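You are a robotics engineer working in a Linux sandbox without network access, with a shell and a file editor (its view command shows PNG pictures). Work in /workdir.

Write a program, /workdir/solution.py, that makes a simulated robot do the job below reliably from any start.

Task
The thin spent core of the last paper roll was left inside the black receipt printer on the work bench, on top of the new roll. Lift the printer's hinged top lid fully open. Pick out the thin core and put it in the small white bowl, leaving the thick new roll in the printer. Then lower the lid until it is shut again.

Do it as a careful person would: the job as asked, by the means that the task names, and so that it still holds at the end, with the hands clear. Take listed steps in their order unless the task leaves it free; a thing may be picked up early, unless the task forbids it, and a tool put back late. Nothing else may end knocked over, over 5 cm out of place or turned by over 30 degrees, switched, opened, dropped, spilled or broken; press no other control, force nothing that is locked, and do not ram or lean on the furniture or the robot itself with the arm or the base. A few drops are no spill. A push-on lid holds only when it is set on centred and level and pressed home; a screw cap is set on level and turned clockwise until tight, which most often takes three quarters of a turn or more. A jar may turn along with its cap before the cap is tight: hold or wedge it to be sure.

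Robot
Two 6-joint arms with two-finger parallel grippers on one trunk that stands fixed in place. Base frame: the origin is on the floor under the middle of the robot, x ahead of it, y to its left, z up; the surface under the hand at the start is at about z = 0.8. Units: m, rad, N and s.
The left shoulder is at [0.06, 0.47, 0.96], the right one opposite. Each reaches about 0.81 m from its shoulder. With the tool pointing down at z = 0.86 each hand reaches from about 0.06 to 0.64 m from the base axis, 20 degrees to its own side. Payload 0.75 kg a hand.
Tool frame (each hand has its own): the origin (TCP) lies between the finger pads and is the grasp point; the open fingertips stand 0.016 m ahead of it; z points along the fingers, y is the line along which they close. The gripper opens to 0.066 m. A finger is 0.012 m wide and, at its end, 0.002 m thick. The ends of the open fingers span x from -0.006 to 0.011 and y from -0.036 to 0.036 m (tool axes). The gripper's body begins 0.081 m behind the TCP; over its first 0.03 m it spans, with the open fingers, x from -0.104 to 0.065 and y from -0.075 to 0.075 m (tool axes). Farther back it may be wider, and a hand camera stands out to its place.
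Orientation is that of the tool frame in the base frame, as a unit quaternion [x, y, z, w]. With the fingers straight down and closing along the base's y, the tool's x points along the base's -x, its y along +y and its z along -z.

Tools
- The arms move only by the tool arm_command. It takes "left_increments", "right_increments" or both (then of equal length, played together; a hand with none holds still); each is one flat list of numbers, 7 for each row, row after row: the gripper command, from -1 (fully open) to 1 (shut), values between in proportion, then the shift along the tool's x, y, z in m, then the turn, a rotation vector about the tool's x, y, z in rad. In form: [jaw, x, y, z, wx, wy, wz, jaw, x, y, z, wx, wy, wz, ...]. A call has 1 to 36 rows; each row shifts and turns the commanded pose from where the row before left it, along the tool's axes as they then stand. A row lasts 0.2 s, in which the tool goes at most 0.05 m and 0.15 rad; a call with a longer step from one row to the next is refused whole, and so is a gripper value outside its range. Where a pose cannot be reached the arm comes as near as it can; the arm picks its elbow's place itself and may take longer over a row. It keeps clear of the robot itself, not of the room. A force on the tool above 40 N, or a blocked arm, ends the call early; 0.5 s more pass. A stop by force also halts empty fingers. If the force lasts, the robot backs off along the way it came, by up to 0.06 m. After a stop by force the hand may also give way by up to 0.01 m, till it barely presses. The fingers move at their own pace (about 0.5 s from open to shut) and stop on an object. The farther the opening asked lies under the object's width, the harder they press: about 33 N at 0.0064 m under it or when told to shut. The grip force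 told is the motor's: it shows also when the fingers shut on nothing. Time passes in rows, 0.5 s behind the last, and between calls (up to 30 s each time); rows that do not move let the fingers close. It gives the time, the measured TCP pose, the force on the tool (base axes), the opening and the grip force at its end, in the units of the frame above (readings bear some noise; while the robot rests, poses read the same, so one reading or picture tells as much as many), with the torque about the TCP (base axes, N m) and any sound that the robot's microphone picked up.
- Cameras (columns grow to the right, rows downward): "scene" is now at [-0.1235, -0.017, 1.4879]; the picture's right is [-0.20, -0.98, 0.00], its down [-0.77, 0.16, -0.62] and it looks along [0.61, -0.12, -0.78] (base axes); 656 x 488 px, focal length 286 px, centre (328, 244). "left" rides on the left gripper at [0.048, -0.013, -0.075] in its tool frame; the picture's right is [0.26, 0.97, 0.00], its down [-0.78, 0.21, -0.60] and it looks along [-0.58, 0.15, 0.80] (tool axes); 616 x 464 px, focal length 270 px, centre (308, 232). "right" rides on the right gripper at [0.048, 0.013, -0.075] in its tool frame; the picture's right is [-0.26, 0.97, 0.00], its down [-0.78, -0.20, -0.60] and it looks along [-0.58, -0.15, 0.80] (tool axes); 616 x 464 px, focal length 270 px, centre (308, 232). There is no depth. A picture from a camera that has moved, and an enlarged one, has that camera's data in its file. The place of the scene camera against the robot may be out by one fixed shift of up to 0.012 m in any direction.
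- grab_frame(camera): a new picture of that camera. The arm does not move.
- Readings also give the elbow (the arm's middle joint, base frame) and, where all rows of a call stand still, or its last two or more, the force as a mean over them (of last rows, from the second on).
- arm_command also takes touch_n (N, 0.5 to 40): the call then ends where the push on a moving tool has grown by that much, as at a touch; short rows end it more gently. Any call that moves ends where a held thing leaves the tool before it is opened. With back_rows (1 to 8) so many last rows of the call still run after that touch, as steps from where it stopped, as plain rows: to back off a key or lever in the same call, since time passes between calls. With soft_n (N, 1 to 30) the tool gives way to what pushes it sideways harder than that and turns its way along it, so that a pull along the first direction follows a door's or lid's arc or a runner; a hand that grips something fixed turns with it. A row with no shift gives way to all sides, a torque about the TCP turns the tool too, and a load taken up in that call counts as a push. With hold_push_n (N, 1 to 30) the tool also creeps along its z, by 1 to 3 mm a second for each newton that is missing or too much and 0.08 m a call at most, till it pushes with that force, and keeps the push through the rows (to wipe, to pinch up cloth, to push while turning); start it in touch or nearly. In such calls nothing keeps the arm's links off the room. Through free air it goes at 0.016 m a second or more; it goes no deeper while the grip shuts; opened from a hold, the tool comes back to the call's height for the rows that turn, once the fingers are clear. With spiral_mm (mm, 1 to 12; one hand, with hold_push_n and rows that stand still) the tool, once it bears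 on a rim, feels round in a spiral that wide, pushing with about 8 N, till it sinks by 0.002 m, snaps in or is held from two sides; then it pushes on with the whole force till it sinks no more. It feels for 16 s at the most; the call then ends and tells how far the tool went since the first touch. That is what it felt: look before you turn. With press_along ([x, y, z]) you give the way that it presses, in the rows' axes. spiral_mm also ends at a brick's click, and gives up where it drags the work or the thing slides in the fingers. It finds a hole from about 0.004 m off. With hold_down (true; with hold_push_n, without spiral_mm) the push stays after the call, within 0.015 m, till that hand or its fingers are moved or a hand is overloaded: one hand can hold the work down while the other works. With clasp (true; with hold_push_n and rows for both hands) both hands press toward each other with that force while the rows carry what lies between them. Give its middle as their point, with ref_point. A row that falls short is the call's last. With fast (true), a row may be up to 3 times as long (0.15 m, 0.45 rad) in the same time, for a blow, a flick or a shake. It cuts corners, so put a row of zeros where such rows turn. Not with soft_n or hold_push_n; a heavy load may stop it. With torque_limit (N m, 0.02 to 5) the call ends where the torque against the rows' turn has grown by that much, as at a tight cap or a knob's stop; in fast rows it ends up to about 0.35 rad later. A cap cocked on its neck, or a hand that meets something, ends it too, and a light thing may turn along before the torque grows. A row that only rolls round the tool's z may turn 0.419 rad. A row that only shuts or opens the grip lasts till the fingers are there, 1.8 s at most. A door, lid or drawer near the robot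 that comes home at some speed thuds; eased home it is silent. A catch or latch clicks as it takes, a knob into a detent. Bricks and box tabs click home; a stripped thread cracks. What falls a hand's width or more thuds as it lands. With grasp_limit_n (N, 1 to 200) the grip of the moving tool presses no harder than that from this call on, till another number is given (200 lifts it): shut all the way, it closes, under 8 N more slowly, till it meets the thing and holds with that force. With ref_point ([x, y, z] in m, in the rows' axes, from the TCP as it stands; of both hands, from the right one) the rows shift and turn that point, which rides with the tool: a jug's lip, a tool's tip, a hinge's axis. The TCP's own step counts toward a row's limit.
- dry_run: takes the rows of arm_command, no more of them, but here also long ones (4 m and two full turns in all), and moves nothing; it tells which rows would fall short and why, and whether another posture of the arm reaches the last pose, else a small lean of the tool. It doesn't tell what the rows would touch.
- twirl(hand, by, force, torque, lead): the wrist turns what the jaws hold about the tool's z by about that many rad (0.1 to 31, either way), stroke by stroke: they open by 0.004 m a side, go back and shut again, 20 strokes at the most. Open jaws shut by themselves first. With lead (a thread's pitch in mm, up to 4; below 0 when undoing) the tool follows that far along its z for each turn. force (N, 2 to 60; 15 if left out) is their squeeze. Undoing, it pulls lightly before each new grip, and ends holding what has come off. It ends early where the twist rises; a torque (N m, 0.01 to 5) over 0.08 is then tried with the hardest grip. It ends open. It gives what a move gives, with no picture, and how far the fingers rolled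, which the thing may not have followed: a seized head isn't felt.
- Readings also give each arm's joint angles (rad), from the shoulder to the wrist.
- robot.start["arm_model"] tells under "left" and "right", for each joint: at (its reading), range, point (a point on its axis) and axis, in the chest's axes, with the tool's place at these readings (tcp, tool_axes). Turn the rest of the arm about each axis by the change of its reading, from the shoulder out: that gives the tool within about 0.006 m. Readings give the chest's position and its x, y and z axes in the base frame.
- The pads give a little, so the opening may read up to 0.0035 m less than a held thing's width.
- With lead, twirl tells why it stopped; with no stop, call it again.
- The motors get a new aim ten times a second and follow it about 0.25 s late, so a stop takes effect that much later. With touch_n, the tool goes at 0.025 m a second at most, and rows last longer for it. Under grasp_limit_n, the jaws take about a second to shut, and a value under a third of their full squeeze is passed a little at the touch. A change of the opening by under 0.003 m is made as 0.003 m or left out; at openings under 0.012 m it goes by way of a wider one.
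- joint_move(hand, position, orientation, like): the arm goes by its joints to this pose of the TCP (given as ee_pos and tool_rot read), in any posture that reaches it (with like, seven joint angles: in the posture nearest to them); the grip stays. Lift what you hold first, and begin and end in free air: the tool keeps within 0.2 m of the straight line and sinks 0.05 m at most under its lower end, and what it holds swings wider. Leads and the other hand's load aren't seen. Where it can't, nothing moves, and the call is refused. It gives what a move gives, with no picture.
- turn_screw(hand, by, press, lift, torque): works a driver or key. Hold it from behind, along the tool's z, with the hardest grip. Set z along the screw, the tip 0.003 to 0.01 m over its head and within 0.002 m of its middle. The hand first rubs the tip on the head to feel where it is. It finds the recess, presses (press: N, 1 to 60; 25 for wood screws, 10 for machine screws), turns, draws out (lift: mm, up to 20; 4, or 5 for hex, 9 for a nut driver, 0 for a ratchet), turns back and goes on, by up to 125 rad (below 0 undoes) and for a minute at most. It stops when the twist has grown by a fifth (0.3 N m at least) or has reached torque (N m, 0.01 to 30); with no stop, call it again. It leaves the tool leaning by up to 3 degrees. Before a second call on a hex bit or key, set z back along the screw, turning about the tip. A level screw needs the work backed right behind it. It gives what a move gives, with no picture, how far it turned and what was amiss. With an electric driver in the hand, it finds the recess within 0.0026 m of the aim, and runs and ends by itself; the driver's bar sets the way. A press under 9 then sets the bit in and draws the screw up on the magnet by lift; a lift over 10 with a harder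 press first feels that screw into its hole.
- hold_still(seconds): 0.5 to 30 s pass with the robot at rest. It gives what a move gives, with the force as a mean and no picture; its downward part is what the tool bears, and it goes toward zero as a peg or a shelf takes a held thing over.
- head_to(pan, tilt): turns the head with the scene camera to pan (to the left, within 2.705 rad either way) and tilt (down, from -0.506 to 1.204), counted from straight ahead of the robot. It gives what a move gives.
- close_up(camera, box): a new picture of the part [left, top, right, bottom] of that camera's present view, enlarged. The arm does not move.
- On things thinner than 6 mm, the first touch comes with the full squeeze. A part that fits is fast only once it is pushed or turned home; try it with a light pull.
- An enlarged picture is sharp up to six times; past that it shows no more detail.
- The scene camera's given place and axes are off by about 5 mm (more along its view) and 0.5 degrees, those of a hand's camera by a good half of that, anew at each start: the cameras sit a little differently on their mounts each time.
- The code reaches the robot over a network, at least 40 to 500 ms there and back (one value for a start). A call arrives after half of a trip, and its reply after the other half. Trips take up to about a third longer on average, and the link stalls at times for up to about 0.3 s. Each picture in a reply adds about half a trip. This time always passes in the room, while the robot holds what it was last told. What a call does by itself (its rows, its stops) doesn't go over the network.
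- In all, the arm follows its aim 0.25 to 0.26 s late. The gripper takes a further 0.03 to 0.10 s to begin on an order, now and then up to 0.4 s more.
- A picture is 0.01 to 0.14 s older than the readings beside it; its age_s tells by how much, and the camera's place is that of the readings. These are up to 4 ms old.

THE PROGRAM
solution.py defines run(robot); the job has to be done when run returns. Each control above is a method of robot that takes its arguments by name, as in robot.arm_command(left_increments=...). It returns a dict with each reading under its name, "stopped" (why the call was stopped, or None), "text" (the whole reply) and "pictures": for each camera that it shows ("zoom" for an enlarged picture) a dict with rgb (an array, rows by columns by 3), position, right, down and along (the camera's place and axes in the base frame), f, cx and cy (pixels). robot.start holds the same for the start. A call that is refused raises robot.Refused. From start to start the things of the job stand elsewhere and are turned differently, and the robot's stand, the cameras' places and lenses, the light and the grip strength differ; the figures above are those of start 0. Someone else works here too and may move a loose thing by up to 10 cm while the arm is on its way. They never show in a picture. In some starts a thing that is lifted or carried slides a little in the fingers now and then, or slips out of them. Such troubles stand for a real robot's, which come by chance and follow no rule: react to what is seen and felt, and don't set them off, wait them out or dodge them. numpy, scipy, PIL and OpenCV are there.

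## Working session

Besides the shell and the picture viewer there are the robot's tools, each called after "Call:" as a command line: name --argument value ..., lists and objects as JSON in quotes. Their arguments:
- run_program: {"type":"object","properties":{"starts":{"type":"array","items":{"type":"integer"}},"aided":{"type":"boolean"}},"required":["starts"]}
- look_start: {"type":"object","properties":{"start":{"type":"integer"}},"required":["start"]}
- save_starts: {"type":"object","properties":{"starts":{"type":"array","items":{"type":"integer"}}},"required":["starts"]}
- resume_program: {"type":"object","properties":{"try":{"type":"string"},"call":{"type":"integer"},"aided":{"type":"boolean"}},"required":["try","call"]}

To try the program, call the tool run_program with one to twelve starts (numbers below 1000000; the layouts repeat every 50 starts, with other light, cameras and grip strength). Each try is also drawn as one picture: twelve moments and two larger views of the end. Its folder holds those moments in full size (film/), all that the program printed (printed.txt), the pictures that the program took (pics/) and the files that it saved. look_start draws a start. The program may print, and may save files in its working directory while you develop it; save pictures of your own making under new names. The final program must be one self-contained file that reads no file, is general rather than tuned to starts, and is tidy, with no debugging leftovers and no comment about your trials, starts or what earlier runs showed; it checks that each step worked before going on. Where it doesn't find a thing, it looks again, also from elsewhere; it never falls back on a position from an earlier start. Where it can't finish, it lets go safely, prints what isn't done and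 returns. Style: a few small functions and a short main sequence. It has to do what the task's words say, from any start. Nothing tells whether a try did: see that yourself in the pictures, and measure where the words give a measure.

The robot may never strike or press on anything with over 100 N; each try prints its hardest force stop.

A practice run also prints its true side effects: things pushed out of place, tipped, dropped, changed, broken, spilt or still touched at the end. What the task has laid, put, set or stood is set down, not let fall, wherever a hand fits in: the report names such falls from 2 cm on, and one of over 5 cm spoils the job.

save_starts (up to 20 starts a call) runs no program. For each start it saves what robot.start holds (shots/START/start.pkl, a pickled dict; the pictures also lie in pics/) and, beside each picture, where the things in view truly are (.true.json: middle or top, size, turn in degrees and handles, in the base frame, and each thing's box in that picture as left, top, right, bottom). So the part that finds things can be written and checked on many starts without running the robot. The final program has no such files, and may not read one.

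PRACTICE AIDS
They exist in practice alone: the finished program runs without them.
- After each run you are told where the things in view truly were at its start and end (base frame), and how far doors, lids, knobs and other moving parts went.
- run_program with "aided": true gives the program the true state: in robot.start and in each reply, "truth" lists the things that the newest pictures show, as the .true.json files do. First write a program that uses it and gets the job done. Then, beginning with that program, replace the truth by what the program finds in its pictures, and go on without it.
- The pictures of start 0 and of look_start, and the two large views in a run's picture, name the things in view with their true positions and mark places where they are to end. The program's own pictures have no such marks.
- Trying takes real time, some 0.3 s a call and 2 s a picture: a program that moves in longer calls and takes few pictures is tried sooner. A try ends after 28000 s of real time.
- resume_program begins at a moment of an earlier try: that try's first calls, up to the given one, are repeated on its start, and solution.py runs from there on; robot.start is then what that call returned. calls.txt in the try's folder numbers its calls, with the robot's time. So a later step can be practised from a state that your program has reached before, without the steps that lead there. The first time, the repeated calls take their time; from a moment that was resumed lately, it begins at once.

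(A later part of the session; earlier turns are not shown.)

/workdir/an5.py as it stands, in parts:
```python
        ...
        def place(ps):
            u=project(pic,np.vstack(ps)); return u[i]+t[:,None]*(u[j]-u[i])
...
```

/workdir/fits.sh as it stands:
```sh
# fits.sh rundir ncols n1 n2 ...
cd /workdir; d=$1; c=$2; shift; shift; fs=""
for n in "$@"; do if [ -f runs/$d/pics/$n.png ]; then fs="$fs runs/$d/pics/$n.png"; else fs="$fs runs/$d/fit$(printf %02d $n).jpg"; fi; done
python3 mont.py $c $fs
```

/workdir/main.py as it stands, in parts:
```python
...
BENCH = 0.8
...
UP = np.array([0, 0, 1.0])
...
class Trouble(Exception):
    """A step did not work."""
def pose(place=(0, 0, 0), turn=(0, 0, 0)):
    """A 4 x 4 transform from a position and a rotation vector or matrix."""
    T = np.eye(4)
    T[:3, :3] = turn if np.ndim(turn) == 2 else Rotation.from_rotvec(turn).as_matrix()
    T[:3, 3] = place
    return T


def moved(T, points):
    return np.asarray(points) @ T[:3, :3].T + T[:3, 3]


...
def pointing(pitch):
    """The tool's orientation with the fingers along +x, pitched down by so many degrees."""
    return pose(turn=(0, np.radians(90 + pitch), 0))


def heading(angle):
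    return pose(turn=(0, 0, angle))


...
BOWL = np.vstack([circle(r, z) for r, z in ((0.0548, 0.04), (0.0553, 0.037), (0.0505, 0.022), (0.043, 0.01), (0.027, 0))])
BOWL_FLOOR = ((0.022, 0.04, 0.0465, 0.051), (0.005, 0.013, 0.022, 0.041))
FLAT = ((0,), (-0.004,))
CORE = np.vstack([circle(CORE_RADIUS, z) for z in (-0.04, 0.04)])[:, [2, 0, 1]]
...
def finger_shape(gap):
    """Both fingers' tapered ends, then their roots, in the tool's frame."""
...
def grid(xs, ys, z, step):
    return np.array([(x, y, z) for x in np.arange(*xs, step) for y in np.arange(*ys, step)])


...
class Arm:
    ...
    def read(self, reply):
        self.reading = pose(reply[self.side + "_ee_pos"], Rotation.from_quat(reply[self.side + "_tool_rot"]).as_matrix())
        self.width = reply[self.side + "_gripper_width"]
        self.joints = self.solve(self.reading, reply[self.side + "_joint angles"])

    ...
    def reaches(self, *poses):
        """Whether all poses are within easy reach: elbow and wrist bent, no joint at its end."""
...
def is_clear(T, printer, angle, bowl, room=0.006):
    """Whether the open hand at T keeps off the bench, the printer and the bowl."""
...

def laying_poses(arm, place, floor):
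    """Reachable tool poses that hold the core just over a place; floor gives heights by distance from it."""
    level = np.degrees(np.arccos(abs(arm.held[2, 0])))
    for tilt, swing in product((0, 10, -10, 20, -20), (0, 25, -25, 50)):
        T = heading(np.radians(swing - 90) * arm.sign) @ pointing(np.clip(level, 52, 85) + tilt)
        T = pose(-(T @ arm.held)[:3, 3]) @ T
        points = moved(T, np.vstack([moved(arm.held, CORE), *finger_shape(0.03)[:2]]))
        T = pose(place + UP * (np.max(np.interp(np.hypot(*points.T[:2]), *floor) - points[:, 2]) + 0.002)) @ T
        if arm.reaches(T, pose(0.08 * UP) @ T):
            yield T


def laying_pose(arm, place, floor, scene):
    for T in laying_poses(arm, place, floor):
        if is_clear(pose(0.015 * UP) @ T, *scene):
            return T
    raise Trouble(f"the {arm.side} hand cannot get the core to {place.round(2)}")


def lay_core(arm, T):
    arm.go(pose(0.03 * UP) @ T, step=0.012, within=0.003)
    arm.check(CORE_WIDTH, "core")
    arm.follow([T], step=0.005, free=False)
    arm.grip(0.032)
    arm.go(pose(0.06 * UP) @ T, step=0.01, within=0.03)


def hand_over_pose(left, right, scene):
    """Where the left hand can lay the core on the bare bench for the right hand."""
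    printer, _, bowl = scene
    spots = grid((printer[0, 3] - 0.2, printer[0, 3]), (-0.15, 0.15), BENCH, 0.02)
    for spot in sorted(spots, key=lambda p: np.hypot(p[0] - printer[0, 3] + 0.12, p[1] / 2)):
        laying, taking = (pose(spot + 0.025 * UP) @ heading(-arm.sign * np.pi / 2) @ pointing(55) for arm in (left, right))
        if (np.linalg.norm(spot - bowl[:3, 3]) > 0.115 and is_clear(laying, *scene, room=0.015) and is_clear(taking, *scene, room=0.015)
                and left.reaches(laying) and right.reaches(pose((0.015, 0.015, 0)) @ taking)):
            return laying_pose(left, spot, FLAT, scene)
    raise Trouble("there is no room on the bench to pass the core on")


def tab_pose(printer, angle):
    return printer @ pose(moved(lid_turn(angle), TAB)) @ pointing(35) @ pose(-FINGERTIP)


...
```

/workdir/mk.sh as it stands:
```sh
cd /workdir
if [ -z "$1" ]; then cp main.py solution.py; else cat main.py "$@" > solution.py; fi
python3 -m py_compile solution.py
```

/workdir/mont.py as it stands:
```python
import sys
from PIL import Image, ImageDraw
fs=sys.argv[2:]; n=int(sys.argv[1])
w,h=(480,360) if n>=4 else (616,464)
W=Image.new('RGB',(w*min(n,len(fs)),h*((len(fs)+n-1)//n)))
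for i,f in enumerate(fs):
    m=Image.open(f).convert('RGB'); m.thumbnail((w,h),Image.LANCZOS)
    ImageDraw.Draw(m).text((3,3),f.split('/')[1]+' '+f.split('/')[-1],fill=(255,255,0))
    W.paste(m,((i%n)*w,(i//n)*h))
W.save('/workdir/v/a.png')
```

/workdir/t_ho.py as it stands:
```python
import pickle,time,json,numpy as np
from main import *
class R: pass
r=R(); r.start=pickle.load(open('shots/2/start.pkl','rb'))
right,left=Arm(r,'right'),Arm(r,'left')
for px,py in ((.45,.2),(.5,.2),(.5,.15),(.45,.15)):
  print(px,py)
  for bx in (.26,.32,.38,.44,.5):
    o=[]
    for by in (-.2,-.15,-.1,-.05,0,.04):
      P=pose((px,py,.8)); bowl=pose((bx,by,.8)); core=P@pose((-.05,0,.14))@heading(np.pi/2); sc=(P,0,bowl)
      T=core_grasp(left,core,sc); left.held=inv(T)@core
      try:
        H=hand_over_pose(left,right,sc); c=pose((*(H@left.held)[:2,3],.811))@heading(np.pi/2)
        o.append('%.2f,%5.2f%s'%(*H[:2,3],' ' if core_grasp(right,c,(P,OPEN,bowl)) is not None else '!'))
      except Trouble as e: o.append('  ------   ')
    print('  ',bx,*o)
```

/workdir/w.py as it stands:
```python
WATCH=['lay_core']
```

```bash
cd /workdir && python3 - <<'E'
s=open('main.py').read()
a=s.index("def laying_poses"); b=s.index("def lay_core")
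s=s[:a]+'''def laying_pose(arm, place, floor, scene, headings=(90, 65, 115, 40)):
    """A tool pose that holds the core just over a place; floor gives heights by distance from it."""
    level = np.degrees(np.arccos(abs(arm.held[2, 0])))
    for tilt, across in product((0, 10, -10, 20, -20), headings):
        T = heading(-arm.sign * np.radians(across)) @ pointing(np.clip(level, 52, 85) + tilt)
        T = pose(-(T @ arm.held)[:3, 3]) @ T
        points = moved(T, np.vstack([moved(arm.held, CORE), *finger_shape(0.03)[:2]]))
        T = pose(place + UP * np.max(np.interp(np.hypot(*points.T[:2]), *floor) - points[:, 2])) @ T
        if is_clear(pose(0.015 * UP) @ T, *scene) and arm.reaches(T, pose(0.08 * UP) @ T):
            return T
    raise Trouble(f"the {arm.side} hand cannot get the core to {place.round(2)}")


'''+s[b:]
a=s.index("def hand_over_pose"); b=s.index("def tab_pose")
s=s[:a]+'''def hand_over_pose(left, right, scene):
    """Where the left hand can lay the core on the bare bench for the right hand, best square to its edge."""
    printer, _, bowl = scene
    spots = grid((printer[0, 3] - 0.2, printer[0, 3] - 0.03), (-0.16, 0.17), BENCH, 0.02)
    spots = sorted(spots, key=lambda p: np.hypot(p[0] - printer[0, 3] + 0.11, p[1]))
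    for across, spot in product((0, 90), spots):
        poses = [pose(spot + 0.025 * UP) @ heading(-arm.sign * np.radians(across)) @ pointing(55) for arm in (left, right)]
        if (np.linalg.norm(spot - bowl[:3, 3]) > 0.115 and all(is_clear(T, *scene, room=0.015) for T in poses)
                and left.reaches(poses[0]) and right.reaches(pose((0.015, 0.015, 0)) @ poses[1])):
            return laying_pose(left, spot, FLAT, scene, [across])
    raise Trouble("there is no room on the bench to pass the core on")


'''+s[b:]
s=s.replace("FLAT = ((0,), (-0.004,))","FLAT = ((0,), (-0.002,))")
s=s.replace("(0.005, 0.013, 0.022, 0.041))","(0.007, 0.015, 0.024, 0.043))")
open('main.py','w').write(s)
E
sed -i 's/c=pose((\*(H@left.held)\[:2,3\],.811))@heading(np.pi\/2)/c=H@left.held/; s/%.2f,%5.2f%s/%.2f,%5.2f%s%s/; s/(\*H\[:2,3\],/(*H[:2,3],"x" if abs(H[1,2])<.3 else "y",/' t_ho.py; time python3 t_ho.py
```

```text
0.45 0.2
   0.26 0.32,-0.00x  0.32,-0.00x  0.32, 0.06x  0.26, 0.08x  0.24,-0.12x  0.26,-0.08x 
   0.32 0.32,-0.00x  0.32,-0.00x  0.32, 0.02x  0.32, 0.08x  0.24, 0.10x  0.32,-0.08x 
   0.38 0.32,-0.00x  0.32,-0.00x  0.32, 0.02x  0.28, 0.04x  0.26, 0.04x  0.28,-0.04x 
   0.44 0.32,-0.00x  0.32,-0.00x  0.32,-0.00x  0.32,-0.00x  0.30,-0.00x  0.32,-0.00x 
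   0.5 0.32,-0.00x  0.32,-0.00x  0.32,-0.00x  0.32,-0.00x  0.32,-0.00x  0.32,-0.00x 
0.5 0.2
   0.26 0.37,-0.00x  0.37,-0.00x  0.43,-0.00x  0.43,-0.00x  0.43,-0.00x  0.43,-0.00x 
   0.32 0.37,-0.00x  0.37,-0.00x  0.33, 0.02x  0.33, 0.08x  0.44,-0.01y  0.33,-0.08x 
   0.38 0.37,-0.00x  0.37,-0.00x  0.37, 0.02x  0.33, 0.08x  0.29,-0.10x  0.37,-0.08x 
   0.44 0.37,-0.00x  0.37,-0.00x  0.37, 0.02x  0.35, 0.04x  0.31,-0.00x  0.33,-0.02x 
   0.5 0.37,-0.00x  0.37,-0.00x  0.37,-0.00x  0.37,-0.00x  0.37,-0.00x  0.37,-0.00x 
0.5 0.15
   0.26 0.37,-0.00x  0.37,-0.00x  0.43,-0.02x  0.43,-0.02x  0.43,-0.02x  0.43,-0.02x 
   0.32 0.37,-0.00x  0.37,-0.00x  0.33, 0.02x  0.33, 0.08x    ------    0.33,-0.08x 
   0.38 0.37,-0.00x  0.37,-0.00x  0.37, 0.02x  0.33, 0.08x  0.29,-0.10x  0.37,-0.08x 
   0.44 0.37,-0.00x  0.37,-0.00x  0.37, 0.02x  0.35, 0.04x  0.31,-0.00x  0.33,-0.02x 
   0.5 0.37,-0.00x  0.37,-0.00x  0.37,-0.00x  0.37,-0.00x  0.37,-0.00x  0.37,-0.00x 
0.45 0.15
   0.26 0.32,-0.00x  0.32,-0.00x  0.32, 0.06x  0.26, 0.08x  0.24,-0.12x  0.26,-0.08x 
   0.32 0.32,-0.00x  0.32,-0.00x  0.32, 0.02x  0.32, 0.08x  0.24, 0.10x  0.32,-0.08x 
   0.38 0.32,-0.00x  0.32,-0.00x  0.32, 0.02x  0.28, 0.04x  0.26, 0.04x  0.28,-0.04x 
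   0.44 0.32,-0.00x  0.32,-0.00x  0.32,-0.00x  0.32,-0.00x  0.30,-0.00x  0.32,-0.00x 
   0.5 0.32,-0.00x  0.32,-0.00x  0.32,-0.00x  0.32,-0.00x  0.32,-0.00x  0.32,-0.00x 
real	0m33.746s
user	0m33.280s
sys	0m0.210s
```

```bash
cd /workdir && bash mk.sh dev.py w.py
```

```text
(no output)
```

Call:
run_program --starts '[0,2,19]' --aided true

```text
start 0: the program ran to its end; ended at 170 s after 130 calls; force stops 0; side effects: none; picture: runs/011_start0/film.png
truly, at the start (base frame, m): receipt printer paper lid middle [0.474, 0.1, 0.912], turned to -0.0 degrees (shut 0.0, open 95.0); spent roll core middle [0.4, 0.1, 0.94], turned -90.0 degrees; small bowl middle [0.399, -0.086, 0.821], turned -53.0 degrees; receipt printer middle [0.45, 0.1, 0.861], turned -90.0 degrees; receipt printer cord middle [0.59, 0.076, 0.836]; care card middle [0.535, -0.072, 0.801], turned -90.0 degrees; ribbon bracelet middle [0.525, 0.34, 0.811], turned -90.0 degrees
truly, at the end (base frame, m): receipt printer paper lid middle [0.468, 0.101, 0.912], turned to -0.0 degrees (shut 0.0, open 95.0); spent roll core middle [0.402, -0.085, 0.828], turned -91.0 degrees; small bowl middle [0.399, -0.085, 0.821], turned -53.0 degrees; ribbon bracelet middle [0.525, 0.34, 0.811], turned -90.0 degrees; sponge middle [0.55, 0.5, 0.816]; corded bracelet middle [0.55, -0.39, 0.808], turned -90.0 degrees; leather strap middle [0.515, -0.6, 0.802], turned -92.0 degrees; leather strap middle [0.57, -0.58, 0.802], turned -90.0 degrees; receipt printer middle [0.445, 0.101, 0.861], turned -90.0 degrees; till roll middle [0.461, 0.104, 0.845], turned -90.0 degrees
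truly, parts that move: receipt printer paper lid turns from 0 (shut) to 95 (open) degrees: -0 at the start, -0 to 95 on the way, -0 at the end; brown fob key ring turns from -120 (shut) to 120 (open) degrees: -0.1 at the start, -0.1 to -0.1 on the way, -0.1 at the end; brown fob rivet slides from 0 (shut) to 3 (open) mm: 0 at the start, 0 to 0 on the way, 0 at the end; teal fob key ring turns from -120 (shut) to 120 (open) degrees: -0.1 at the start, -0.1 to -0.1 on the way, -0.1 at the end; teal fob rivet slides from 0 (shut) to 3 (open) mm: 0 at the start, 0 to 0 on the way, 0 at the end
Done: the core is in the bowl and the lid is shut.

start 2: the program ran to its end; ended at 270 s after 174 calls; force stops 0; side effects: none; picture: runs/011_start2/film.png
truly, at the start (base frame, m): receipt printer paper lid middle [0.524, 0.2, 0.912], turned to -0.0 degrees (shut 0.0, open 95.0); spent roll core middle [0.45, 0.2, 0.94], turned -90.0 degrees; small bowl middle [0.408, -0.119, 0.821], turned -19.0 degrees; receipt printer middle [0.5, 0.2, 0.861], turned -90.0 degrees; leather strap middle [0.565, -0.5, 0.802], turned -92.0 degrees
truly, at the end (base frame, m): receipt printer paper lid middle [0.609, 0.2, 0.972], turned to 92.6 degrees (shut 0.0, open 95.0); spent roll core middle [0.407, -0.117, 0.828], turned 86.0 degrees; small bowl middle [0.408, -0.118, 0.821], turned -19.0 degrees; receipt printer middle [0.5, 0.2, 0.861], turned -90.0 degrees; ribbon bracelet middle [0.575, 0.44, 0.811], turned -90.0 degrees; till roll middle [0.516, 0.203, 0.846], turned -90.0 degrees; leather strap middle [0.565, -0.5, 0.802], turned -92.0 degrees
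truly, parts that move: receipt printer paper lid turns from 0 (shut) to 95 (open) degrees: -0 at the start, -0 to 92.7 on the way, 92.6 at the end; tag drawer slides from 0 (shut) to 320 (open) mm: 0 at the start, 0 to 0 on the way, 0 at the end; brown fob key ring turns from -120 (shut) to 120 (open) degrees: -0.1 at the start, -0.1 to -0.1 on the way, -0.1 at the end; brown fob rivet slides from 0 (shut) to 3 (open) mm: 0 at the start, 0 to 0 on the way, 0 at the end; strap drawer slides from 0 (shut) to 320 (open) mm: 0 at the start, 0 to 0 on the way, 0 at the end; teal fob key ring turns from -120 (shut) to 120 (open) degrees: -0.1 at the start, -0.1 to -0.1 on the way, -0.1 at the end; teal fob rivet slides from 0 (shut) to 3 (open) mm: 0 at the start, 0 to 0 on the way, 0 at the end; burnisher switch turns from 0 (shut) to 60 (open) degrees: 0 at the start, 0 to 0 on the way, 0 at the end
Trying again: the left hand does not see the core where it was
Trying again: the right hand does not see the core where it was
Trying again: -28 is not a number from 0 to 656
Trying again: -28 is not a number from 0 to 656
Trying again: -28 is not a number from 0 to 656
Not done: put the core in the bowl, shut the lid

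start 19: the program ran to its end; ended at 324 s after 217 calls; force stops 0; side effects: none; picture: runs/011_start19/film.png
truly, at the start (base frame, m): receipt printer paper lid middle [0.474, 0.2, 0.912], turned to -0.0 degrees (shut 0.0, open 95.0); spent roll core middle [0.4, 0.2, 0.94], turned -90.0 degrees; small bowl middle [0.375, 0.019, 0.821], turned 1.0 degrees; receipt printer middle [0.45, 0.2, 0.861], turned -90.0 degrees; leather strap middle [0.515, -0.5, 0.802], turned -92.0 degrees; ribbon bracelet middle [0.525, 0.44, 0.811], turned -90.0 degrees; leather strap middle [0.57, -0.48, 0.802], turned -90.0 degrees; receipt printer cord middle [0.59, 0.176, 0.836]
truly, at the end (base frame, m): receipt printer paper lid middle [0.473, 0.201, 0.912], turned to -0.0 degrees (shut 0.0, open 95.0); spent roll core middle [0.381, 0.021, 0.829], turned 91.0 degrees; small bowl middle [0.377, 0.023, 0.821], turned 0.0 degrees; receipt printer middle [0.449, 0.201, 0.861], turned -90.0 degrees; ribbon bracelet middle [0.525, 0.44, 0.811], turned -90.0 degrees; leather strap middle [0.515, -0.5, 0.802], turned -92.0 degrees; leather strap middle [0.57, -0.48, 0.802], turned -90.0 degrees; corded bracelet middle [0.55, -0.29, 0.808], turned -90.0 degrees; sponge middle [0.55, 0.6, 0.816]; box lid middle [0.642, 0.41, 0.832], turned -86.0 degrees
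truly, parts that move: receipt printer paper lid turns from 0 (shut) to 95 (open) degrees: -0 at the start, -0 to 95 on the way, -0 at the end; brown fob key ring turns from -120 (shut) to 120 (open) degrees: -0.1 at the start, -0.1 to -0.1 on the way, -0.1 at the end; brown fob rivet slides from 0 (shut) to 3 (open) mm: 0 at the start, 0 to 0 on the way, 0 at the end; teal fob key ring turns from -120 (shut) to 120 (open) degrees: -0.1 at the start, -0.1 to -0.1 on the way, -0.1 at the end; burnisher switch turns from 0 (shut) to 60 (open) degrees: 0 at the start, 0 to 0 on the way, 0 at the end; burnishing wheel turns from 0 (shut) to 360 (open) degrees: -0 at the start, -0 to -0 on the way, -0 at the end; press ram slides from 0 (shut) to 30 (open) mm: 0 at the start, 0 to 0 on the way, 0 at the end; press lever turns from 0 (shut) to 63 (open) degrees: -0 at the start, -0 to -0 on the way, -0 at the end
Trying again: the right hand does not see the core where it was
Trying again: the right hand does not see the core where it was
Trying again: the right hand does not see the core where it was
Done: the core is in the bowl and the lid is shut.
```

```bash
cd /workdir && cat > lg.sh <<'E'
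# lg.sh rundir [regex to keep]
grep -v "find_fingers\|find_printer<\|moved in grip\|^. park\|till roll" /workdir/runs/$1/dev.txt | sed 's/np.float64//; s/array//; s/ q \[.*//; s/  */ /g' | awk '/TRUE roll core/{c=$0;next}{if(c&&/FIT|grip|TROUB/){print c;c=""};print}' | grep -E "${2:-.}" | cut -c1-170
E
bash lg.sh 011_start2; grep -n "moved in grip" runs/011_start2/dev.txt | tr '\n' ' '
```

```text
 TRUE paper lid -0.0
 TRUE small bowl ([0.408, -0.119, 0.821], -19.0, 0)
 TRUE pt printer ([0.5, 0.2, 0.861], -90.0, 0)
 find_printer (([0.5018, 0.205 , 0.8 ]), (0.1)) 0.0
 TRUE roll core ([0.45, 0.2, 0.94], -90.0, 0)
 FIT 6 find_white<find_core white share 0.22 x [ -2.2 -0.8 -0.4 244. ]
 FIT 7 find_white<find_core white share 0.54 x [-4.5 0.4 2.9 -0.8]
 find_core (([0.4522, 0.2054, 0.9399]), (90.0)) 
 FIT 8 find_white<find_bowl white share 0.72 x [-13.4 1.4 0.6 0. ]
 find_bowl (([ 0.4086, -0.1166, 0.8006]), (0.0)) 
l take_core t22 to [0.452 0.276 1.017] err [ 2.2 2.8 -3.3] rot [0.3 0.2 0.7] w 0.0501 F [3. 1. 6.]
 FIT 9 sight<take_core white share 0.89 x [ -0.9 1.5 -4.7 -0. -17.3 -2.9]
l take_core t25 to [0.452 0.233 0.989] err [-0.9 -1.9 2.6] rot [-0.2 -0.1 -0.6] w 0.0501 F [-13. 6. -2.]
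l take_core t26 to [0.452 0.233 0.989] err [-1.1 -5.1 0.9] rot [-0. -0.3 -0.1] w 0.0501 F [3. 0. 5.]
l take_core t28 to [0.452 0.233 0.989] err [-1.6 -0.5 -0.1] rot [-0.1 0.2 -0.2] w 0.0501 F [-2. -1. 4.]
 FIT 10 sight<take_core white share 0.91 x [ 1.1 2.7 1.7 -0.3 -2.5 1. ]
l take_core t30 to [0.452 0.216 0.964] err [ 0.5 0.6 -0.2] rot [ 0.2 0.3 -0.2] w 0.0501 F [2. 0. 6.]
 FIT 11 sight<take_core white share 0.86 x [0.6 0.2 1.6 0.9 5.8 1.6]
l take_core t33 to [0.452 0.213 0.948] err [-0.7 -0.3 0.8] rot [ 0.2 -0. 0.1] w 0.042 F [2. 0. 7.]
 grip [(0.0216, 10.0), (0.066, 0.1)]
l take_core t39 to [0.452 0.213 0.993] err [ -0.7 0.1 -11.8] rot [ 0.6 1. -0.3] w 0.0216 F [-0. -1. -8.]
 TRUE roll core ([0.45, 0.202, 0.974], -90.0, 2)
 FIT 12 find_held<take_core white share 0.67 x [ 0.7 1.8 1.2 43.8]
l make_way t48 to [ 0.375 -0.001 0.868] err [-2.1 -2.8 2.9] rot [-0.4 -0.5 -0.2] w 0.0216 F [ 1. -3. 6.]
l lay_core t49 to [ 0.375 -0.001 0.848] err [-1.7 -1. -0.6] rot [ 0. -0.1 -0.2] w 0.0216 F [ 0. -3. 6.]
l lay_core t54 to [ 0.375 -0.001 0.818] err [-0.2 1.3 -0.8] rot [-0. -0.1 -0.4] w 0.0216 F [-2. 2. 5.]
 TRUE roll core ([0.389, 0.003, 0.811], 3.0, 2)
 grip [(0.0315, 0.1), (0.066, 0.0)]
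l lay_core t58 to [ 0.375 -0.001 0.878] err [ 2.1 2.4 -2.1] rot [ 0. -0.3 0.6] w 0.0315 F [ 1. 0. -9.]
 TRUE roll core ([0.389, 0.004, 0.811], 3.0, 0)
 grip [(0.0654, 0.0), (0.066, 0.1)]
 find_printer (([0.5017, 0.205 , 0.8 ]), (0.1)) -0.0
 FIT 17 find_white<find_core white share 0.22 x [ -2.3 -0.9 -0.5 242.9]
 FIT 18 find_white<find_core white share 0.64 x [-13.5 -7.1 1.5 49.7]
 find_core (([0.3885, 0.0069, 0.8125]), (2.8)) 
 find_printer (([0.5017, 0.205 , 0.8 ]), (0.1)) -0.0
l pinch_tab t80 to [0.329 0.205 0.997] err [-0.2 1.6 -0.7] rot [-0.1 0.2 0.1] w 0.0654 F [-2. 9. -0.]
 FIT 22 sight<pinch_tab black share 0.58 x [ 8.2 7.6 6.4 -41.6 3.1 -38.5]
l pinch_tab t83 to [0.404 0.205 0.967] err [-5.4 -8.6 0.5] rot [-0.2 -0. -1.2] w 0.0654 F [-6. 6. 3.]
l pinch_tab t84 to [0.404 0.205 0.967] err [ 0.1 0.1 -2.1] rot [ 0.2 0.1 -0.4] w 0.0654 F [ 2. -8. -1.]
 FIT 23 sight<pinch_tab black share 0.54 x [ 1.9 -0.3 -0.8 -1.4 3.7 6.6]
l pinch_tab t88 to [0.439 0.205 0.949] err [-0.6 0.8 -1. ] rot [0.2 0.3 0.3] w 0.0654 F [-10. 8. 2.]
l pinch_tab t89 to [0.439 0.205 0.934] err [ 1.5 -1.2 5. ] rot [-0.1 -0.7 -0.1] w 0.0654 F [ 1. -1. 7.]
 grip [(0.0498, 19.8), (0.066, 0.1)]
 TRUE paper lid 17.4
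l swing_lid t95 to [0.46 0.205 0.992] err [-2.4 -1.5 -7.1] rot [-0.2 0.4 0.1] w 0.0498 F [-4. 2. -9.]
 TRUE paper lid 17.7
 TRUE paper lid 43.4
l swing_lid t100 to [0.505 0.205 1.039] err [-2.4 -1.6 0.4] rot [-1.1 -0. 0.4] w 0.0498 F [-8. 8. -1.]
 TRUE paper lid 43.5
 TRUE paper lid 67.8
l swing_lid t104 to [0.565 0.205 1.062] err [-2.7 -1.1 5.5] rot [-1.7 -0.8 0.7] w 0.0498 F [-14. 8. 0.]
 TRUE paper lid 92.5
l swing_lid t108 to [0.63 0.205 1.058] err [-0.3 -0.4 10.3] rot [-1.7 -1.5 0.7] w 0.0498 F [-13. 8. 1.]
 TRUE paper lid 92.6
 grip [(0.0657, 0.0), (0.066, 0.1)]
 TRUE paper lid 92.7
 TRUE paper lid 92.6
 find_printer (([0.5036, 0.2056, 0.8 ]), (0.0)) 93.2
 FIT 28 find_white<find_bowl white share 0.65 x [-11.7 1. 1.1 -0. ]
 find_bowl (([ 0.4103, -0.117 , 0.8011]), (-0.0)) 
 FIT 29 find_white<find_core white share 0.34 x [2. 0.2 0.4 0.7]
 FIT 30 find_white<find_core white share 0.41 x [ 1.3 -2. 0.5 -262.6]
 FIT 31 find_white<find_core white share 0.35 x [-2.4 -5.9 0.8 47.8]
 FIT 32 find_white<find_core white share 0.52 x [ 4.1 5.9 3.9 13. ]
 find_core (([0.4476, 0.1865, 0.9409]), (90.7)) 
l take_core t135 to [0.447 0.257 1.018] err [-2. 2.8 -0.6] rot [0.5 0.3 0.3] w 0.0498 F [1. 0. 7.]
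 FIT 33 sight<take_core white share 0.14 x [ 25.6 4.8 3.7 -24.1 4.2 20.9]
TROUBLE the left hand does not see the core where it was
 grip [(0.0657, 0.0), (0.066, 0.1)]
 FIT 35 find_white<find_bowl white share 0.68 x [-14.4 -3.4 0.9 0. ]
 find_bowl (([ 0.4076, -0.1214, 0.8009]), (0.0)) 
 FIT 36 find_white<find_core white share 0.49 x [ 0.2 6. 2.8 -247.6]
 FIT 37 find_white<find_core white share 0.65 x [ 0.9 -5.5 4.7 49.6]
 find_core (([0.3849, 0.0025, 0.8157]), (2.8)) 
r take_core t155 to [ 0.314 -0.001 0.893] err [-0.3 -0.5 -8.1] rot [-1.3 0.2 0.4] w 0.0501 F [-0. 5. 6.]
 FIT 38 sight<take_core white share 0.93 x [-8.9 3. -5.1 -2.2 9.1 3.6]
r take_core t158 to [0.357 0.001 0.865] err [1.6 1.1 3.2] rot [ 0.3 -0.2 0.3] w 0.0501 F [ -9. -17. 2.]
r take_core t159 to [0.357 0.001 0.865] err [ 0.4 -5. -5. ] rot [-0.8 0.1 -0.5] w 0.0501 F [-2. -7. 2.]
r take_core t160 to [0.357 0.001 0.865] err [ 2.1 -0.1 -0.5] rot [ 0. -0.1 -0.4] w 0.0501 F [ -6. -12. -0.]
 TRUE roll core ([0.46, -0.034, 0.811], 2.0, 0)
 FIT 39 sight<take_core white share 0.00 x [ 0.1 -0.3 0.2 0.3 -0.2 -0. ]
TROUBLE the right hand does not see the core where it was
 grip [(0.0657, 0.0), (0.066, 0.0)]
 FIT 41 find_white<find_bowl white share 0.67 x [-14.4 -3.4 0.9 0. ]
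 find_bowl (([ 0.4076, -0.1214, 0.8009]), (0.0)) 
 FIT 42 find_white<find_core white share 0.49 x [ 0.2 6. 2.8 -247.6]
 FIT 43 find_white<find_core white share 0.38 x [ 5.4 -5.7 1.6 3.5]
 FIT 44 find_white<find_core white share 0.67 x [-10.1 -7.6 2.3 44. ]
 find_core (([ 0.4579, -0.0356, 0.8133]), (2.5)) 
r take_core t184 to [0.388 0.007 0.885] err [ -7.6 -12.8 48.2] rot [-5.6 2.8 0.7] w 0.0501 F [ -5. -10. -6.]
r take_core t187 to [0.388 0.007 0.885] err [ 7.5 -6. -26.7] rot [-2.5 1. -0.2] w 0.0501 F [ 4. 11. 4.]
r take_core t190 to [0.388 0.007 0.885] err [ -0.2 -5.8 -27.1] rot [-2.7 0.9 -0.5] w 0.0501 F [-1. -5. -8.]
r take_core t192 to [0.388 0.007 0.885] err [-0.4 -1.4 -4.1] rot [-2.7 1.7 3.3] w 0.0501 F [11. 25. -4.]
 FIT 45 sight<take_core white share 0.94 x [ 3.4 -1.3 -3.7 -16.7 -6. -23.5]
r take_core t195 to [ 0.43 -0.02 0.859] err [ 6.7 0.4 12.4] rot [-0.5 -2.8 0.4] w 0.0501 F [13. 30. -2.]
r take_core t196 to [ 0.43 -0.02 0.859] err [-0.6 -0.6 0.2] rot [ 0.1 -0. -0.3] w 0.0501 F [ 7. 16. 2.]
 FIT 46 sight<take_core white share 0.94 x [-0.9 -0.4 1.3 1.5 -1.8 1.2]
r take_core t199 to [ 0.447 -0.032 0.837] err [0.4 1.2 7.6] rot [ 0.6 -0.5 -0.1] w 0.0501 F [3. 6. 6.]
r take_core t200 to [ 0.447 -0.032 0.837] err [ 1. -1.2 -0.6] rot [-0.1 -0. -0.2] w 0.0501 F [-2. -2. 5.]
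 FIT 47 sight<take_core white share 0.90 x [-0.3 -0.4 1.7 2.4 3.7 2.3]
r take_core t203 to [ 0.45 -0.033 0.821] err [-0.7 1.3 5.6] rot [-0.1 -0.5 0.3] w 0.0405 F [ 5. 17. 11.]
 grip [(0.0657, 0.0), (0.0219, 9.7)]
r take_core t209 to [ 0.45 -0.033 0.866] err [ 1.1 2.6 14.4] rot [ 1.2 -0.8 -1.8] w 0.0216 F [ 3. 4. -7.]
 TRUE roll core ([0.463, -0.035, 0.87], -5.0, 6)
 FIT 48 find_held<take_core white share 0.88 x [ -0.8 0.7 -15.5 -73.1]
r make_way t217 to [ 0.424 -0.35 0.855] err [1.9 0.5 4.1] rot [-0. -0.4 -0.5] w 0.0216 F [3. 1. 6.]
 TRUE roll core ([0.438, -0.347, 0.855], 86.0, 24)
 FIT 49 find_white<find_bowl white share 0.67 x [-14.4 -3.4 0.9 0. ]
 find_bowl (([ 0.4076, -0.1214, 0.8009]), (0.0)) 
r core_to_bowl t224 to [ 0.408 -0.159 0.937] err [-4. -3.8 -8.2] rot [-0.7 1.1 -0.2] w 0.0216 F [-12. -9. 1.]
 TRUE roll core ([0.415, -0.154, 0.929], 87.0, 27)
 FIT 50 find_held<core_to_bowl white share 0.33 x [ 1.2 -1.4 6.5 -8.6]
 TRUE roll core ([0.416, -0.154, 0.929], 86.0, 27)
 FIT 51 sight<core_to_bowl white share 0.76 x [ 14.1 -5.3 10.9 22.1 -59.5 2. ]
r lay_core t229 to [ 0.408 -0.13 0.868] err [0.3 0.1 1.1] rot [-0.3 -0.3 0.6] w 0.0216 F [-12. -10. 2.]
 TRUE small bowl ([0.408, -0.118, 0.821], -19.0, 0)
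r lay_core t233 to [ 0.408 -0.13 0.838] err [-0.3 1.7 3.2] rot [ 0.2 -0.1 -0.2] w 0.0216 F [ 0. -0. 8.]
 TRUE roll core ([0.406, -0.117, 0.828], 86.0, 27)
 grip [(0.0657, 0.0), (0.0315, 0.0)]
r lay_core t238 to [ 0.408 -0.13 0.898] err [ 2.2 -0.1 9.9] rot [ 0.6 -1. -0.4] w 0.0315 F [ 1. 2. -8.]
 TRUE roll core ([0.407, -0.117, 0.828], 86.0, 29)
 grip [(0.0657, 0.0), (0.0657, 0.0)]
 FIT 53 find_white<find_bowl white share 0.66 x [-14.4 -2.8 1. 0. ]
 find_bowl (([ 0.4076, -0.1208, 0.801 ]), (0.0)) 
 FIT 54 find_white<find_core white share 0.48 x [ -3.6 6.3 1.7 -245.5]
 FIT 55 find_white<find_core white share 0.39 x [-6.1 -0.4 -0.5 2.9]
 FIT 56 find_white<find_core white share 0.40 x [-5.7 -0.4 -0.5 3.3]
 FIT 57 find_white<find_core white share 0.50 x [ 3.7 11.6 4.1 9.2]
 FIT 58 find_white<find_core white share 0.39 x [-6.1 -0.4 -0.5 2.9]
 FIT 59 find_white<find_core white share 0.40 x [-5.7 -0.4 -0.5 3.3]
 FIT 60 find_white<find_core white share 0.00 x [0. 0. 0. 0.]
 FIT 61 find_white<find_core white share 0.50 x [5.2 2.7 5.5 2. ]
 FIT 62 find_white<find_bowl white share 0.59 x [-8.7 2.9 1.3 -0. ]
 find_bowl (([ 0.4133, -0.1151, 0.8013]), (-0.0)) 
 FIT 63 find_white<find_core white share 0.00 x [0. 0. 0. 0.]
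 FIT 64 find_white<find_core white share 0.50 x [5.2 2.4 5.4 1.9]
 FIT 65 find_white<find_bowl white share 0.59 x [-8.7 2.9 1.3 -0. ]
 find_bowl (([ 0.4133, -0.1151, 0.8013]), (-0.0)) 
 FIT 66 find_white<find_core white share 0.00 x [0. 0. 0. 0.]
 FIT 67 find_white<find_core white share 0.50 x [ 6.1 -8.5 4.5 4. ]
31:   moved in grip [-0.5 -1.2 -1.9] 46:   moved in grip [ 0.3  0.1 -0.4] 49:   moved in grip [ 0.3 -0.1  1.1] 72:   moved in grip [0.7 0.9 0. ] 86:   moved in grip [ 0.6  0.4 -9.7] 107:   moved in grip [-0.2 -0.2 -0.5] 125:   moved in grip [0.1 1.3 1.2] 149:   moved in grip [ 0.7  1.  -3.1] 175:   moved in grip [-0.6 -0.2 -3.2] 178:   moved in grip [1.1 0.3 2.8] 
```

```bash
cd /workdir && bash fits.sh 011_start2 4 6 7 18 29 30 31 32 37 53 54 57 61; grep -n "t18[0-9]\|t19[0-9]\|t20\|t21\|t22" runs/011_start2/dev.txt | cut -c1-220
```

```text
20:l take_core    t22 to [0.452 0.276 1.017] err [ 2.2  2.8 -3.3] rot [0.3 0.2 0.7] w 0.0501 F [3. 1. 6.] q [0.17 1.63 0.62 1.27]
135:r take_core    t184 to [0.388 0.007 0.885] err [ -7.6 -12.8  48.2] rot [-5.6  2.8  0.7] w 0.0501 F [ -5. -10.  -6.] q [ 1.08  0.39 -0.77  1.85]
136:r take_core    t187 to [0.388 0.007 0.885] err [  7.5  -6.  -26.7] rot [-2.5  1.  -0.2] w 0.0501 F [ 4. 11.  4.] q [ 1.13  0.52 -0.74  1.66]
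137:r take_core    t190 to [0.388 0.007 0.885] err [ -0.2  -5.8 -27.1] rot [-2.7  0.9 -0.5] w 0.0501 F [-1. -5. -8.] q [ 1.12  0.55 -0.74  1.67]
138:r take_core    t192 to [0.388 0.007 0.885] err [-0.4 -1.4 -4.1] rot [-2.7  1.7  3.3] w 0.0501 F [11. 25. -4.] q [ 1.06  0.58 -0.74  1.65]
140:r take_core    t195 to [ 0.43  -0.02   0.859] err [ 6.7  0.4 12.4] rot [-0.5 -2.8  0.4] w 0.0501 F [13. 30. -2.] q [ 1.05  0.65 -0.8   1.56]
141:r take_core    t196 to [ 0.43  -0.02   0.859] err [-0.6 -0.6  0.2] rot [ 0.1 -0.  -0.3] w 0.0501 F [ 7. 16.  2.] q [ 1.05  0.67 -0.75  1.55]
143:r take_core    t199 to [ 0.447 -0.032  0.837] err [0.4 1.2 7.6] rot [ 0.6 -0.5 -0.1] w 0.0501 F [3. 6. 6.] q [ 1.06  0.71 -0.76  1.49]
144:r take_core    t200 to [ 0.447 -0.032  0.837] err [ 1.  -1.2 -0.6] rot [-0.1 -0.  -0.2] w 0.0501 F [-2. -2.  5.] q [ 1.07  0.71 -0.76  1.49]
146:r take_core    t203 to [ 0.45  -0.033  0.821] err [-0.7  1.3  5.6] rot [-0.1 -0.5  0.3] w 0.0405 F [ 5. 17. 11.] q [ 1.09  0.72 -0.77  1.46]
151:r take_core    t209 to [ 0.45  -0.033  0.866] err [ 1.1  2.6 14.4] rot [ 1.2 -0.8 -1.8] w 0.0216 F [ 3.  4. -7.] q [ 1.05  0.61 -0.75  1.57]
156:r make_way     t217 to [ 0.424 -0.35   0.855] err [1.9 0.5 4.1] rot [-0.  -0.4 -0.5] w 0.0216 F [3. 1. 6.] q [0.3  2.01 0.78 0.96]
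162:r core_to_bowl t224 to [ 0.408 -0.159  0.937] err [-4.  -3.8 -8.2] rot [-0.7  1.1 -0.2] w 0.0216 F [-12.  -9.   1.] q [0.25 1.79 0.69 0.9 ]
168:r lay_core     t229 to [ 0.408 -0.13   0.868] err [0.3 0.1 1.1] rot [-0.3 -0.3  0.6] w 0.0216 F [-12. -10.   2.] q [0.41 1.79 0.71 0.74]
```

View /workdir/v/a.png

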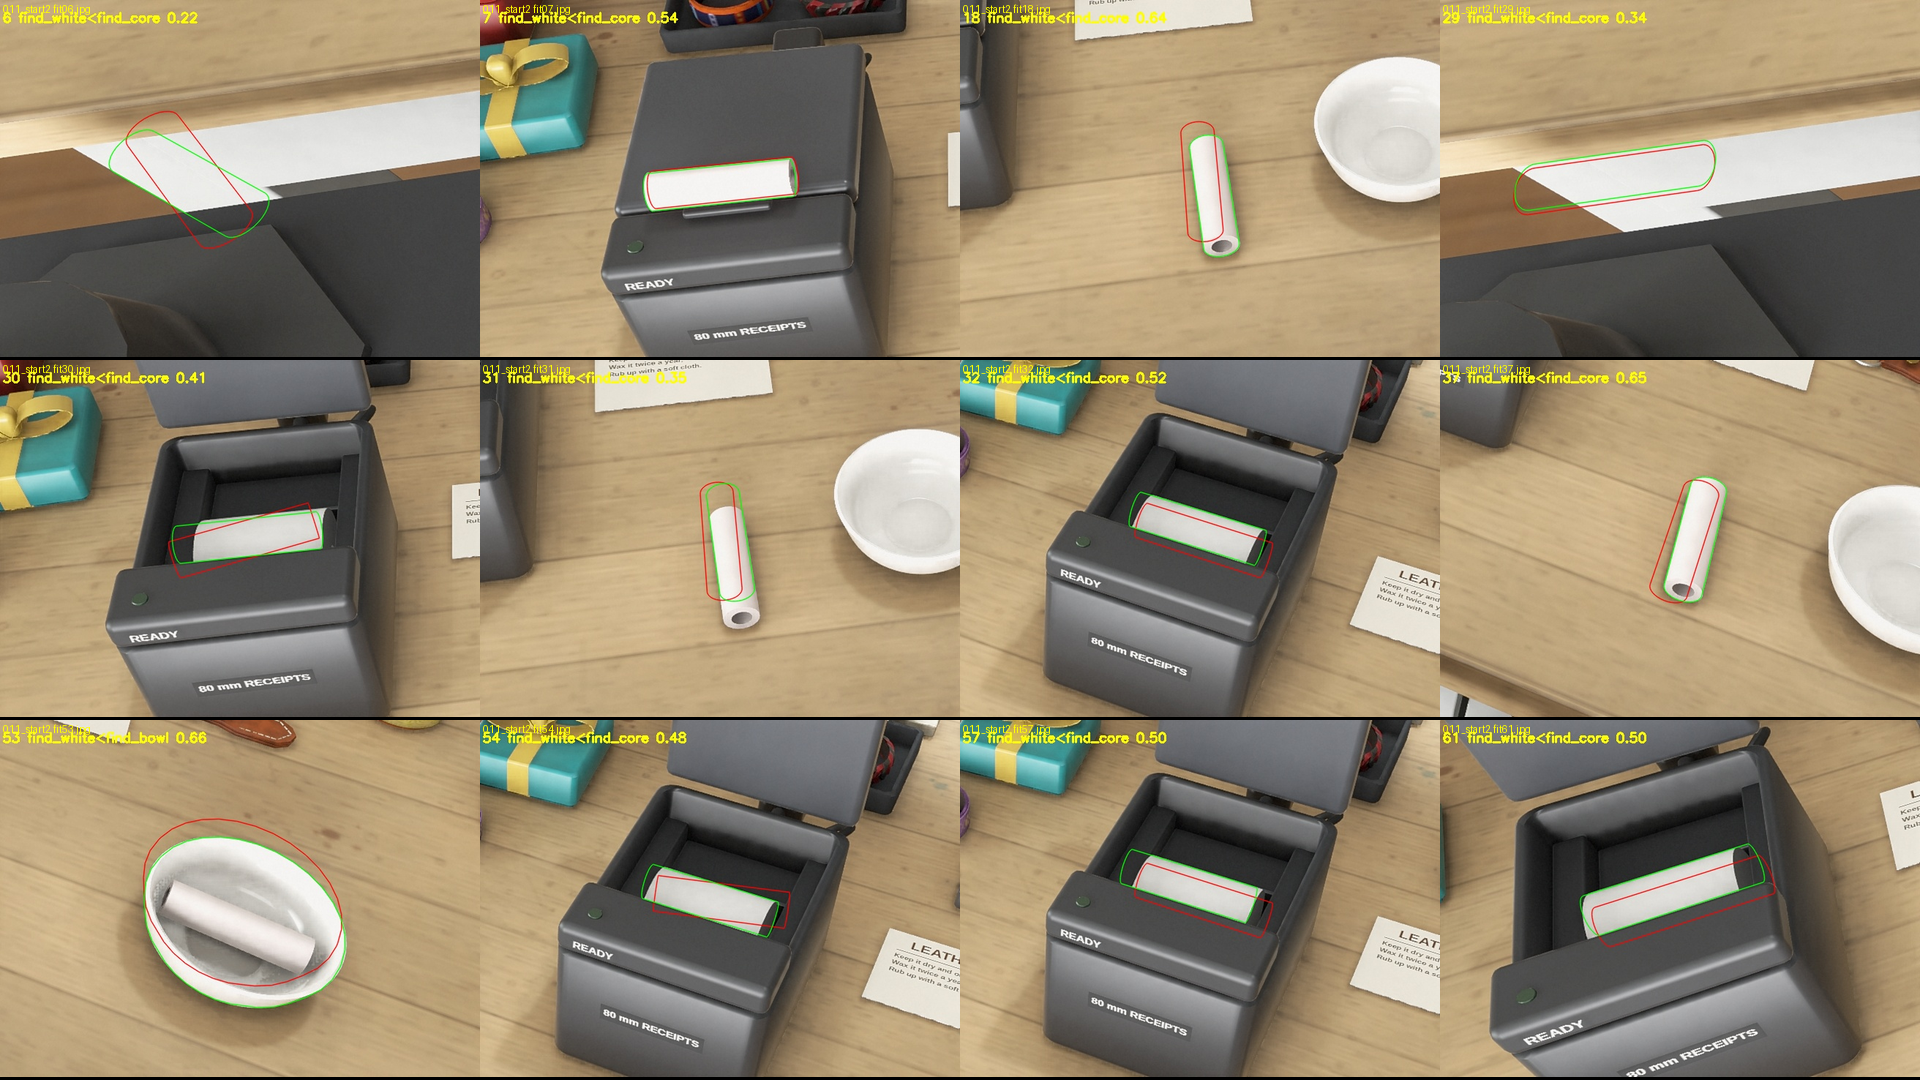

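```bash
cd /workdir && bash lg.sh 011_start19 "FIT.*(sight|held)|TROUB|TRUE (small|pt|roll)|find_core \(" | head -70; bash lg.sh 011_start0 | tail -32; bash fits.sh 011_start2 3 47 48 50 51 38 39
```

```text
 TRUE small bowl ([0.375, 0.019, 0.821], 1.0, 0)
 TRUE pt printer ([0.45, 0.2, 0.861], -90.0, 0)
 TRUE roll core ([0.4, 0.2, 0.94], -90.0, 0)
 find_core (([0.4066, 0.2015, 0.942 ]), (90.4)) 
 FIT 8 sight<take_core white share 0.87 x [ 11.7 -3. 4.7 -7.6 -56.8 23.1]
 FIT 9 sight<take_core white share 0.91 x [ -1.1 0.1 0.4 4.1 -11.6 3. ]
 FIT 10 sight<take_core white share 0.94 x [-0. 0.3 0.6 -1.7 1.3 -2.7]
 TRUE roll core ([0.397, 0.198, 0.982], -90.0, 1)
 FIT 11 find_held<take_core white share 0.62 x [-0.3 1.1 8.6 49.8]
 TRUE roll core ([0.285, -0.06, 0.811], -1.0, 1)
 TRUE roll core ([0.286, -0.061, 0.811], -1.0, 0)
 find_core (([ 0.2921, -0.0601, 0.8132]), (-0.6)) 
 FIT 20 sight<pinch_tab black share 0.71 x [ -9.7 5.3 -9.9 -14.2 105.8 8. ]
 FIT 21 sight<pinch_tab black share 0.51 x [ 3. 2.9 0.6 3.2 -5.8 -0.7]
 find_core (([ 0.2937, -0.0596, 0.8144]), (-0.6)) 
 FIT 35 sight<take_core white share 0.80 x [ 7.5 -3.5 -2.1 8.7 24. 7.6]
 FIT 36 sight<take_core white share 0.81 x [-0. 0.2 1.6 3.2 0.2 4.7]
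 FIT 37 sight<take_core white share 0.69 x [ 0.5 -1.1 1.2 1.2 1.4 1. ]
 TRUE roll core ([0.286, -0.065, 0.845], 0.0, 2)
 FIT 38 find_held<take_core white share 0.54 x [ -1.3 -2.6 -132.1 80.1]
 TRUE roll core ([0.383, -0.197, 0.847], 89.0, 6)
 TRUE roll core ([0.38, 0.007, 0.929], 91.0, 8)
 FIT 40 find_held<core_to_bowl white share 0.24 x [-10.9 -4.6 0.5 9.5]
 FIT 41 sight<core_to_bowl white share 0.77 x [ 3.1 8. 6.9 -15.1 -48.6 9.9]
 TRUE small bowl ([0.377, 0.023, 0.821], 0.0, 0)
 TRUE roll core ([0.381, 0.02, 0.829], 91.0, 5)
 TRUE roll core ([0.381, 0.021, 0.829], 91.0, 5)
 find_core (([ 0.5492, -0.442 , 0.8113]), (89.7)) 
 FIT 49 sight<take_core white share 0.31 x [-1. 5.3 -3.1 8.2 -8.2 14.6]
TROUBLE the right hand does not see the core where it was
 find_core (([ 0.5491, -0.4438, 0.8114]), (89.5)) 
 FIT 58 sight<take_core white share 0.33 x [ 0.4 -3.4 -7.6 3.5 9.9 4.6]
TROUBLE the right hand does not see the core where it was
 find_core (([ 0.5493, -0.4417, 0.8112]), (89.8)) 
 FIT 67 sight<take_core white share 0.31 x [ 0.4 -1.4 -8. 4.5 6. 5.7]
TROUBLE the right hand does not see the core where it was
 FIT 86 sight<pinch_tab black share 0.71 x [ 2.4 1.2 2.9 22.5 -4.1 4.7]
 FIT 87 sight<pinch_tab black share 0.70 x [ 2. 0.2 2.3 6.2 5. -8.1]
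 TRUE pt printer ([0.449, 0.201, 0.861], -90.0, 0)
 FIT 35 find_white<find_core white share 0.40 x [ 7.2 4.5 1.9 -10.1]
 FIT 36 find_white<find_core white share 0.34 x [ 1.8 0.4 0.6 14. ]
 FIT 37 find_white<find_core white share 0.15 x [ 1.2 -0.7 0.1 83.6]
 find_core None 
 find_printer (([0.4554, 0.1183, 0.8 ]), (-0.5)) 95.6
l pinch_tab t135 to [0.424 0.119 1.039] err [-0.5 -0.2 -0.8] rot [ 0.1 -0. 0.1] w 0.0655 F [-5. 10. -1.]
 FIT 41 sight<pinch_tab black share 0.58 x [ 2.2 1.8 5.8 1.1 10.3 -0.9]
l pinch_tab t137 to [0.519 0.118 1.069] err [-6.3 -9.5 3.1] rot [-0.7 -0.9 -1.1] w 0.0655 F [-12. 14. -4.]
l pinch_tab t138 to [0.519 0.118 1.069] err [ 0.4 -0.8 1.2] rot [-0.1 -0.1 0. ] w 0.0655 F [-7. 8. -0.]
 FIT 42 sight<pinch_tab black share 0.61 x [ 1.3 1. -1.1 3. 0.3 2.6]
l pinch_tab t142 to [0.584 0.117 1.071] err [-1.4 -0.1 -2.5] rot [0.5 0.3 0. ] w 0.0655 F [-15. 15. -4.]
l pinch_tab t143 to [0.584 0.117 1.071] err [ 0.3 0.3 -1.4] rot [-0.2 0.4 -0. ] w 0.0655 F [-15. 14. -4.]
l pinch_tab t144 to [0.584 0.117 1.059] err [ 0.1 -1.7 0.2] rot [-0.2 -0. -0.3] w 0.0655 F [ 3. -3. 6.]
 grip [(0.0496, 19.7), (0.0655, 0.0)]
 TRUE pt printer ([0.451, 0.1, 0.861], -91.0, 0)
 TRUE paper lid 71.2
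l swing_lid t150 to [0.522 0.118 1.062] err [ 3. 1.1 -1.5] rot [-0.4 -0. 0.4] w 0.0498 F [ 14. -13. 4.]
 TRUE paper lid 71.1
 TRUE paper lid 44.5
l swing_lid t153 to [0.461 0.118 1.04 ] err [ 3. 1.1 -4.5] rot [-0.9 0.4 1.3] w 0.0496 F [ 12. -12. -0.]
 TRUE paper lid 44.4
 TRUE paper lid 20.5
 TRUE pt printer ([0.449, 0.102, 0.861], -90.0, 0)
l swing_lid t157 to [0.415 0.119 0.994] err [ 6.6 3.1 -3.1] rot [ 0.3 -0.1 0.9] w 0.0498 F [ 9. -3. 0.]
 TRUE paper lid 20.4
 TRUE paper lid 0.8
 TRUE pt printer ([0.445, 0.101, 0.861], -90.0, 0)
l swing_lid t161 to [0.392 0.119 0.933] err [ 7.7 2.7 12. ] rot [ 0.3 -1.3 0.3] w 0.0498 F [ 2. 4. 13.]
 grip [(0.0657, 0.0), (0.0655, 0.0)]
 TEXT heard: click
 TRUE paper lid -0.0
 find_printer (([0.4482, 0.1185, 0.8 ]), (0.0)) -0.0
```

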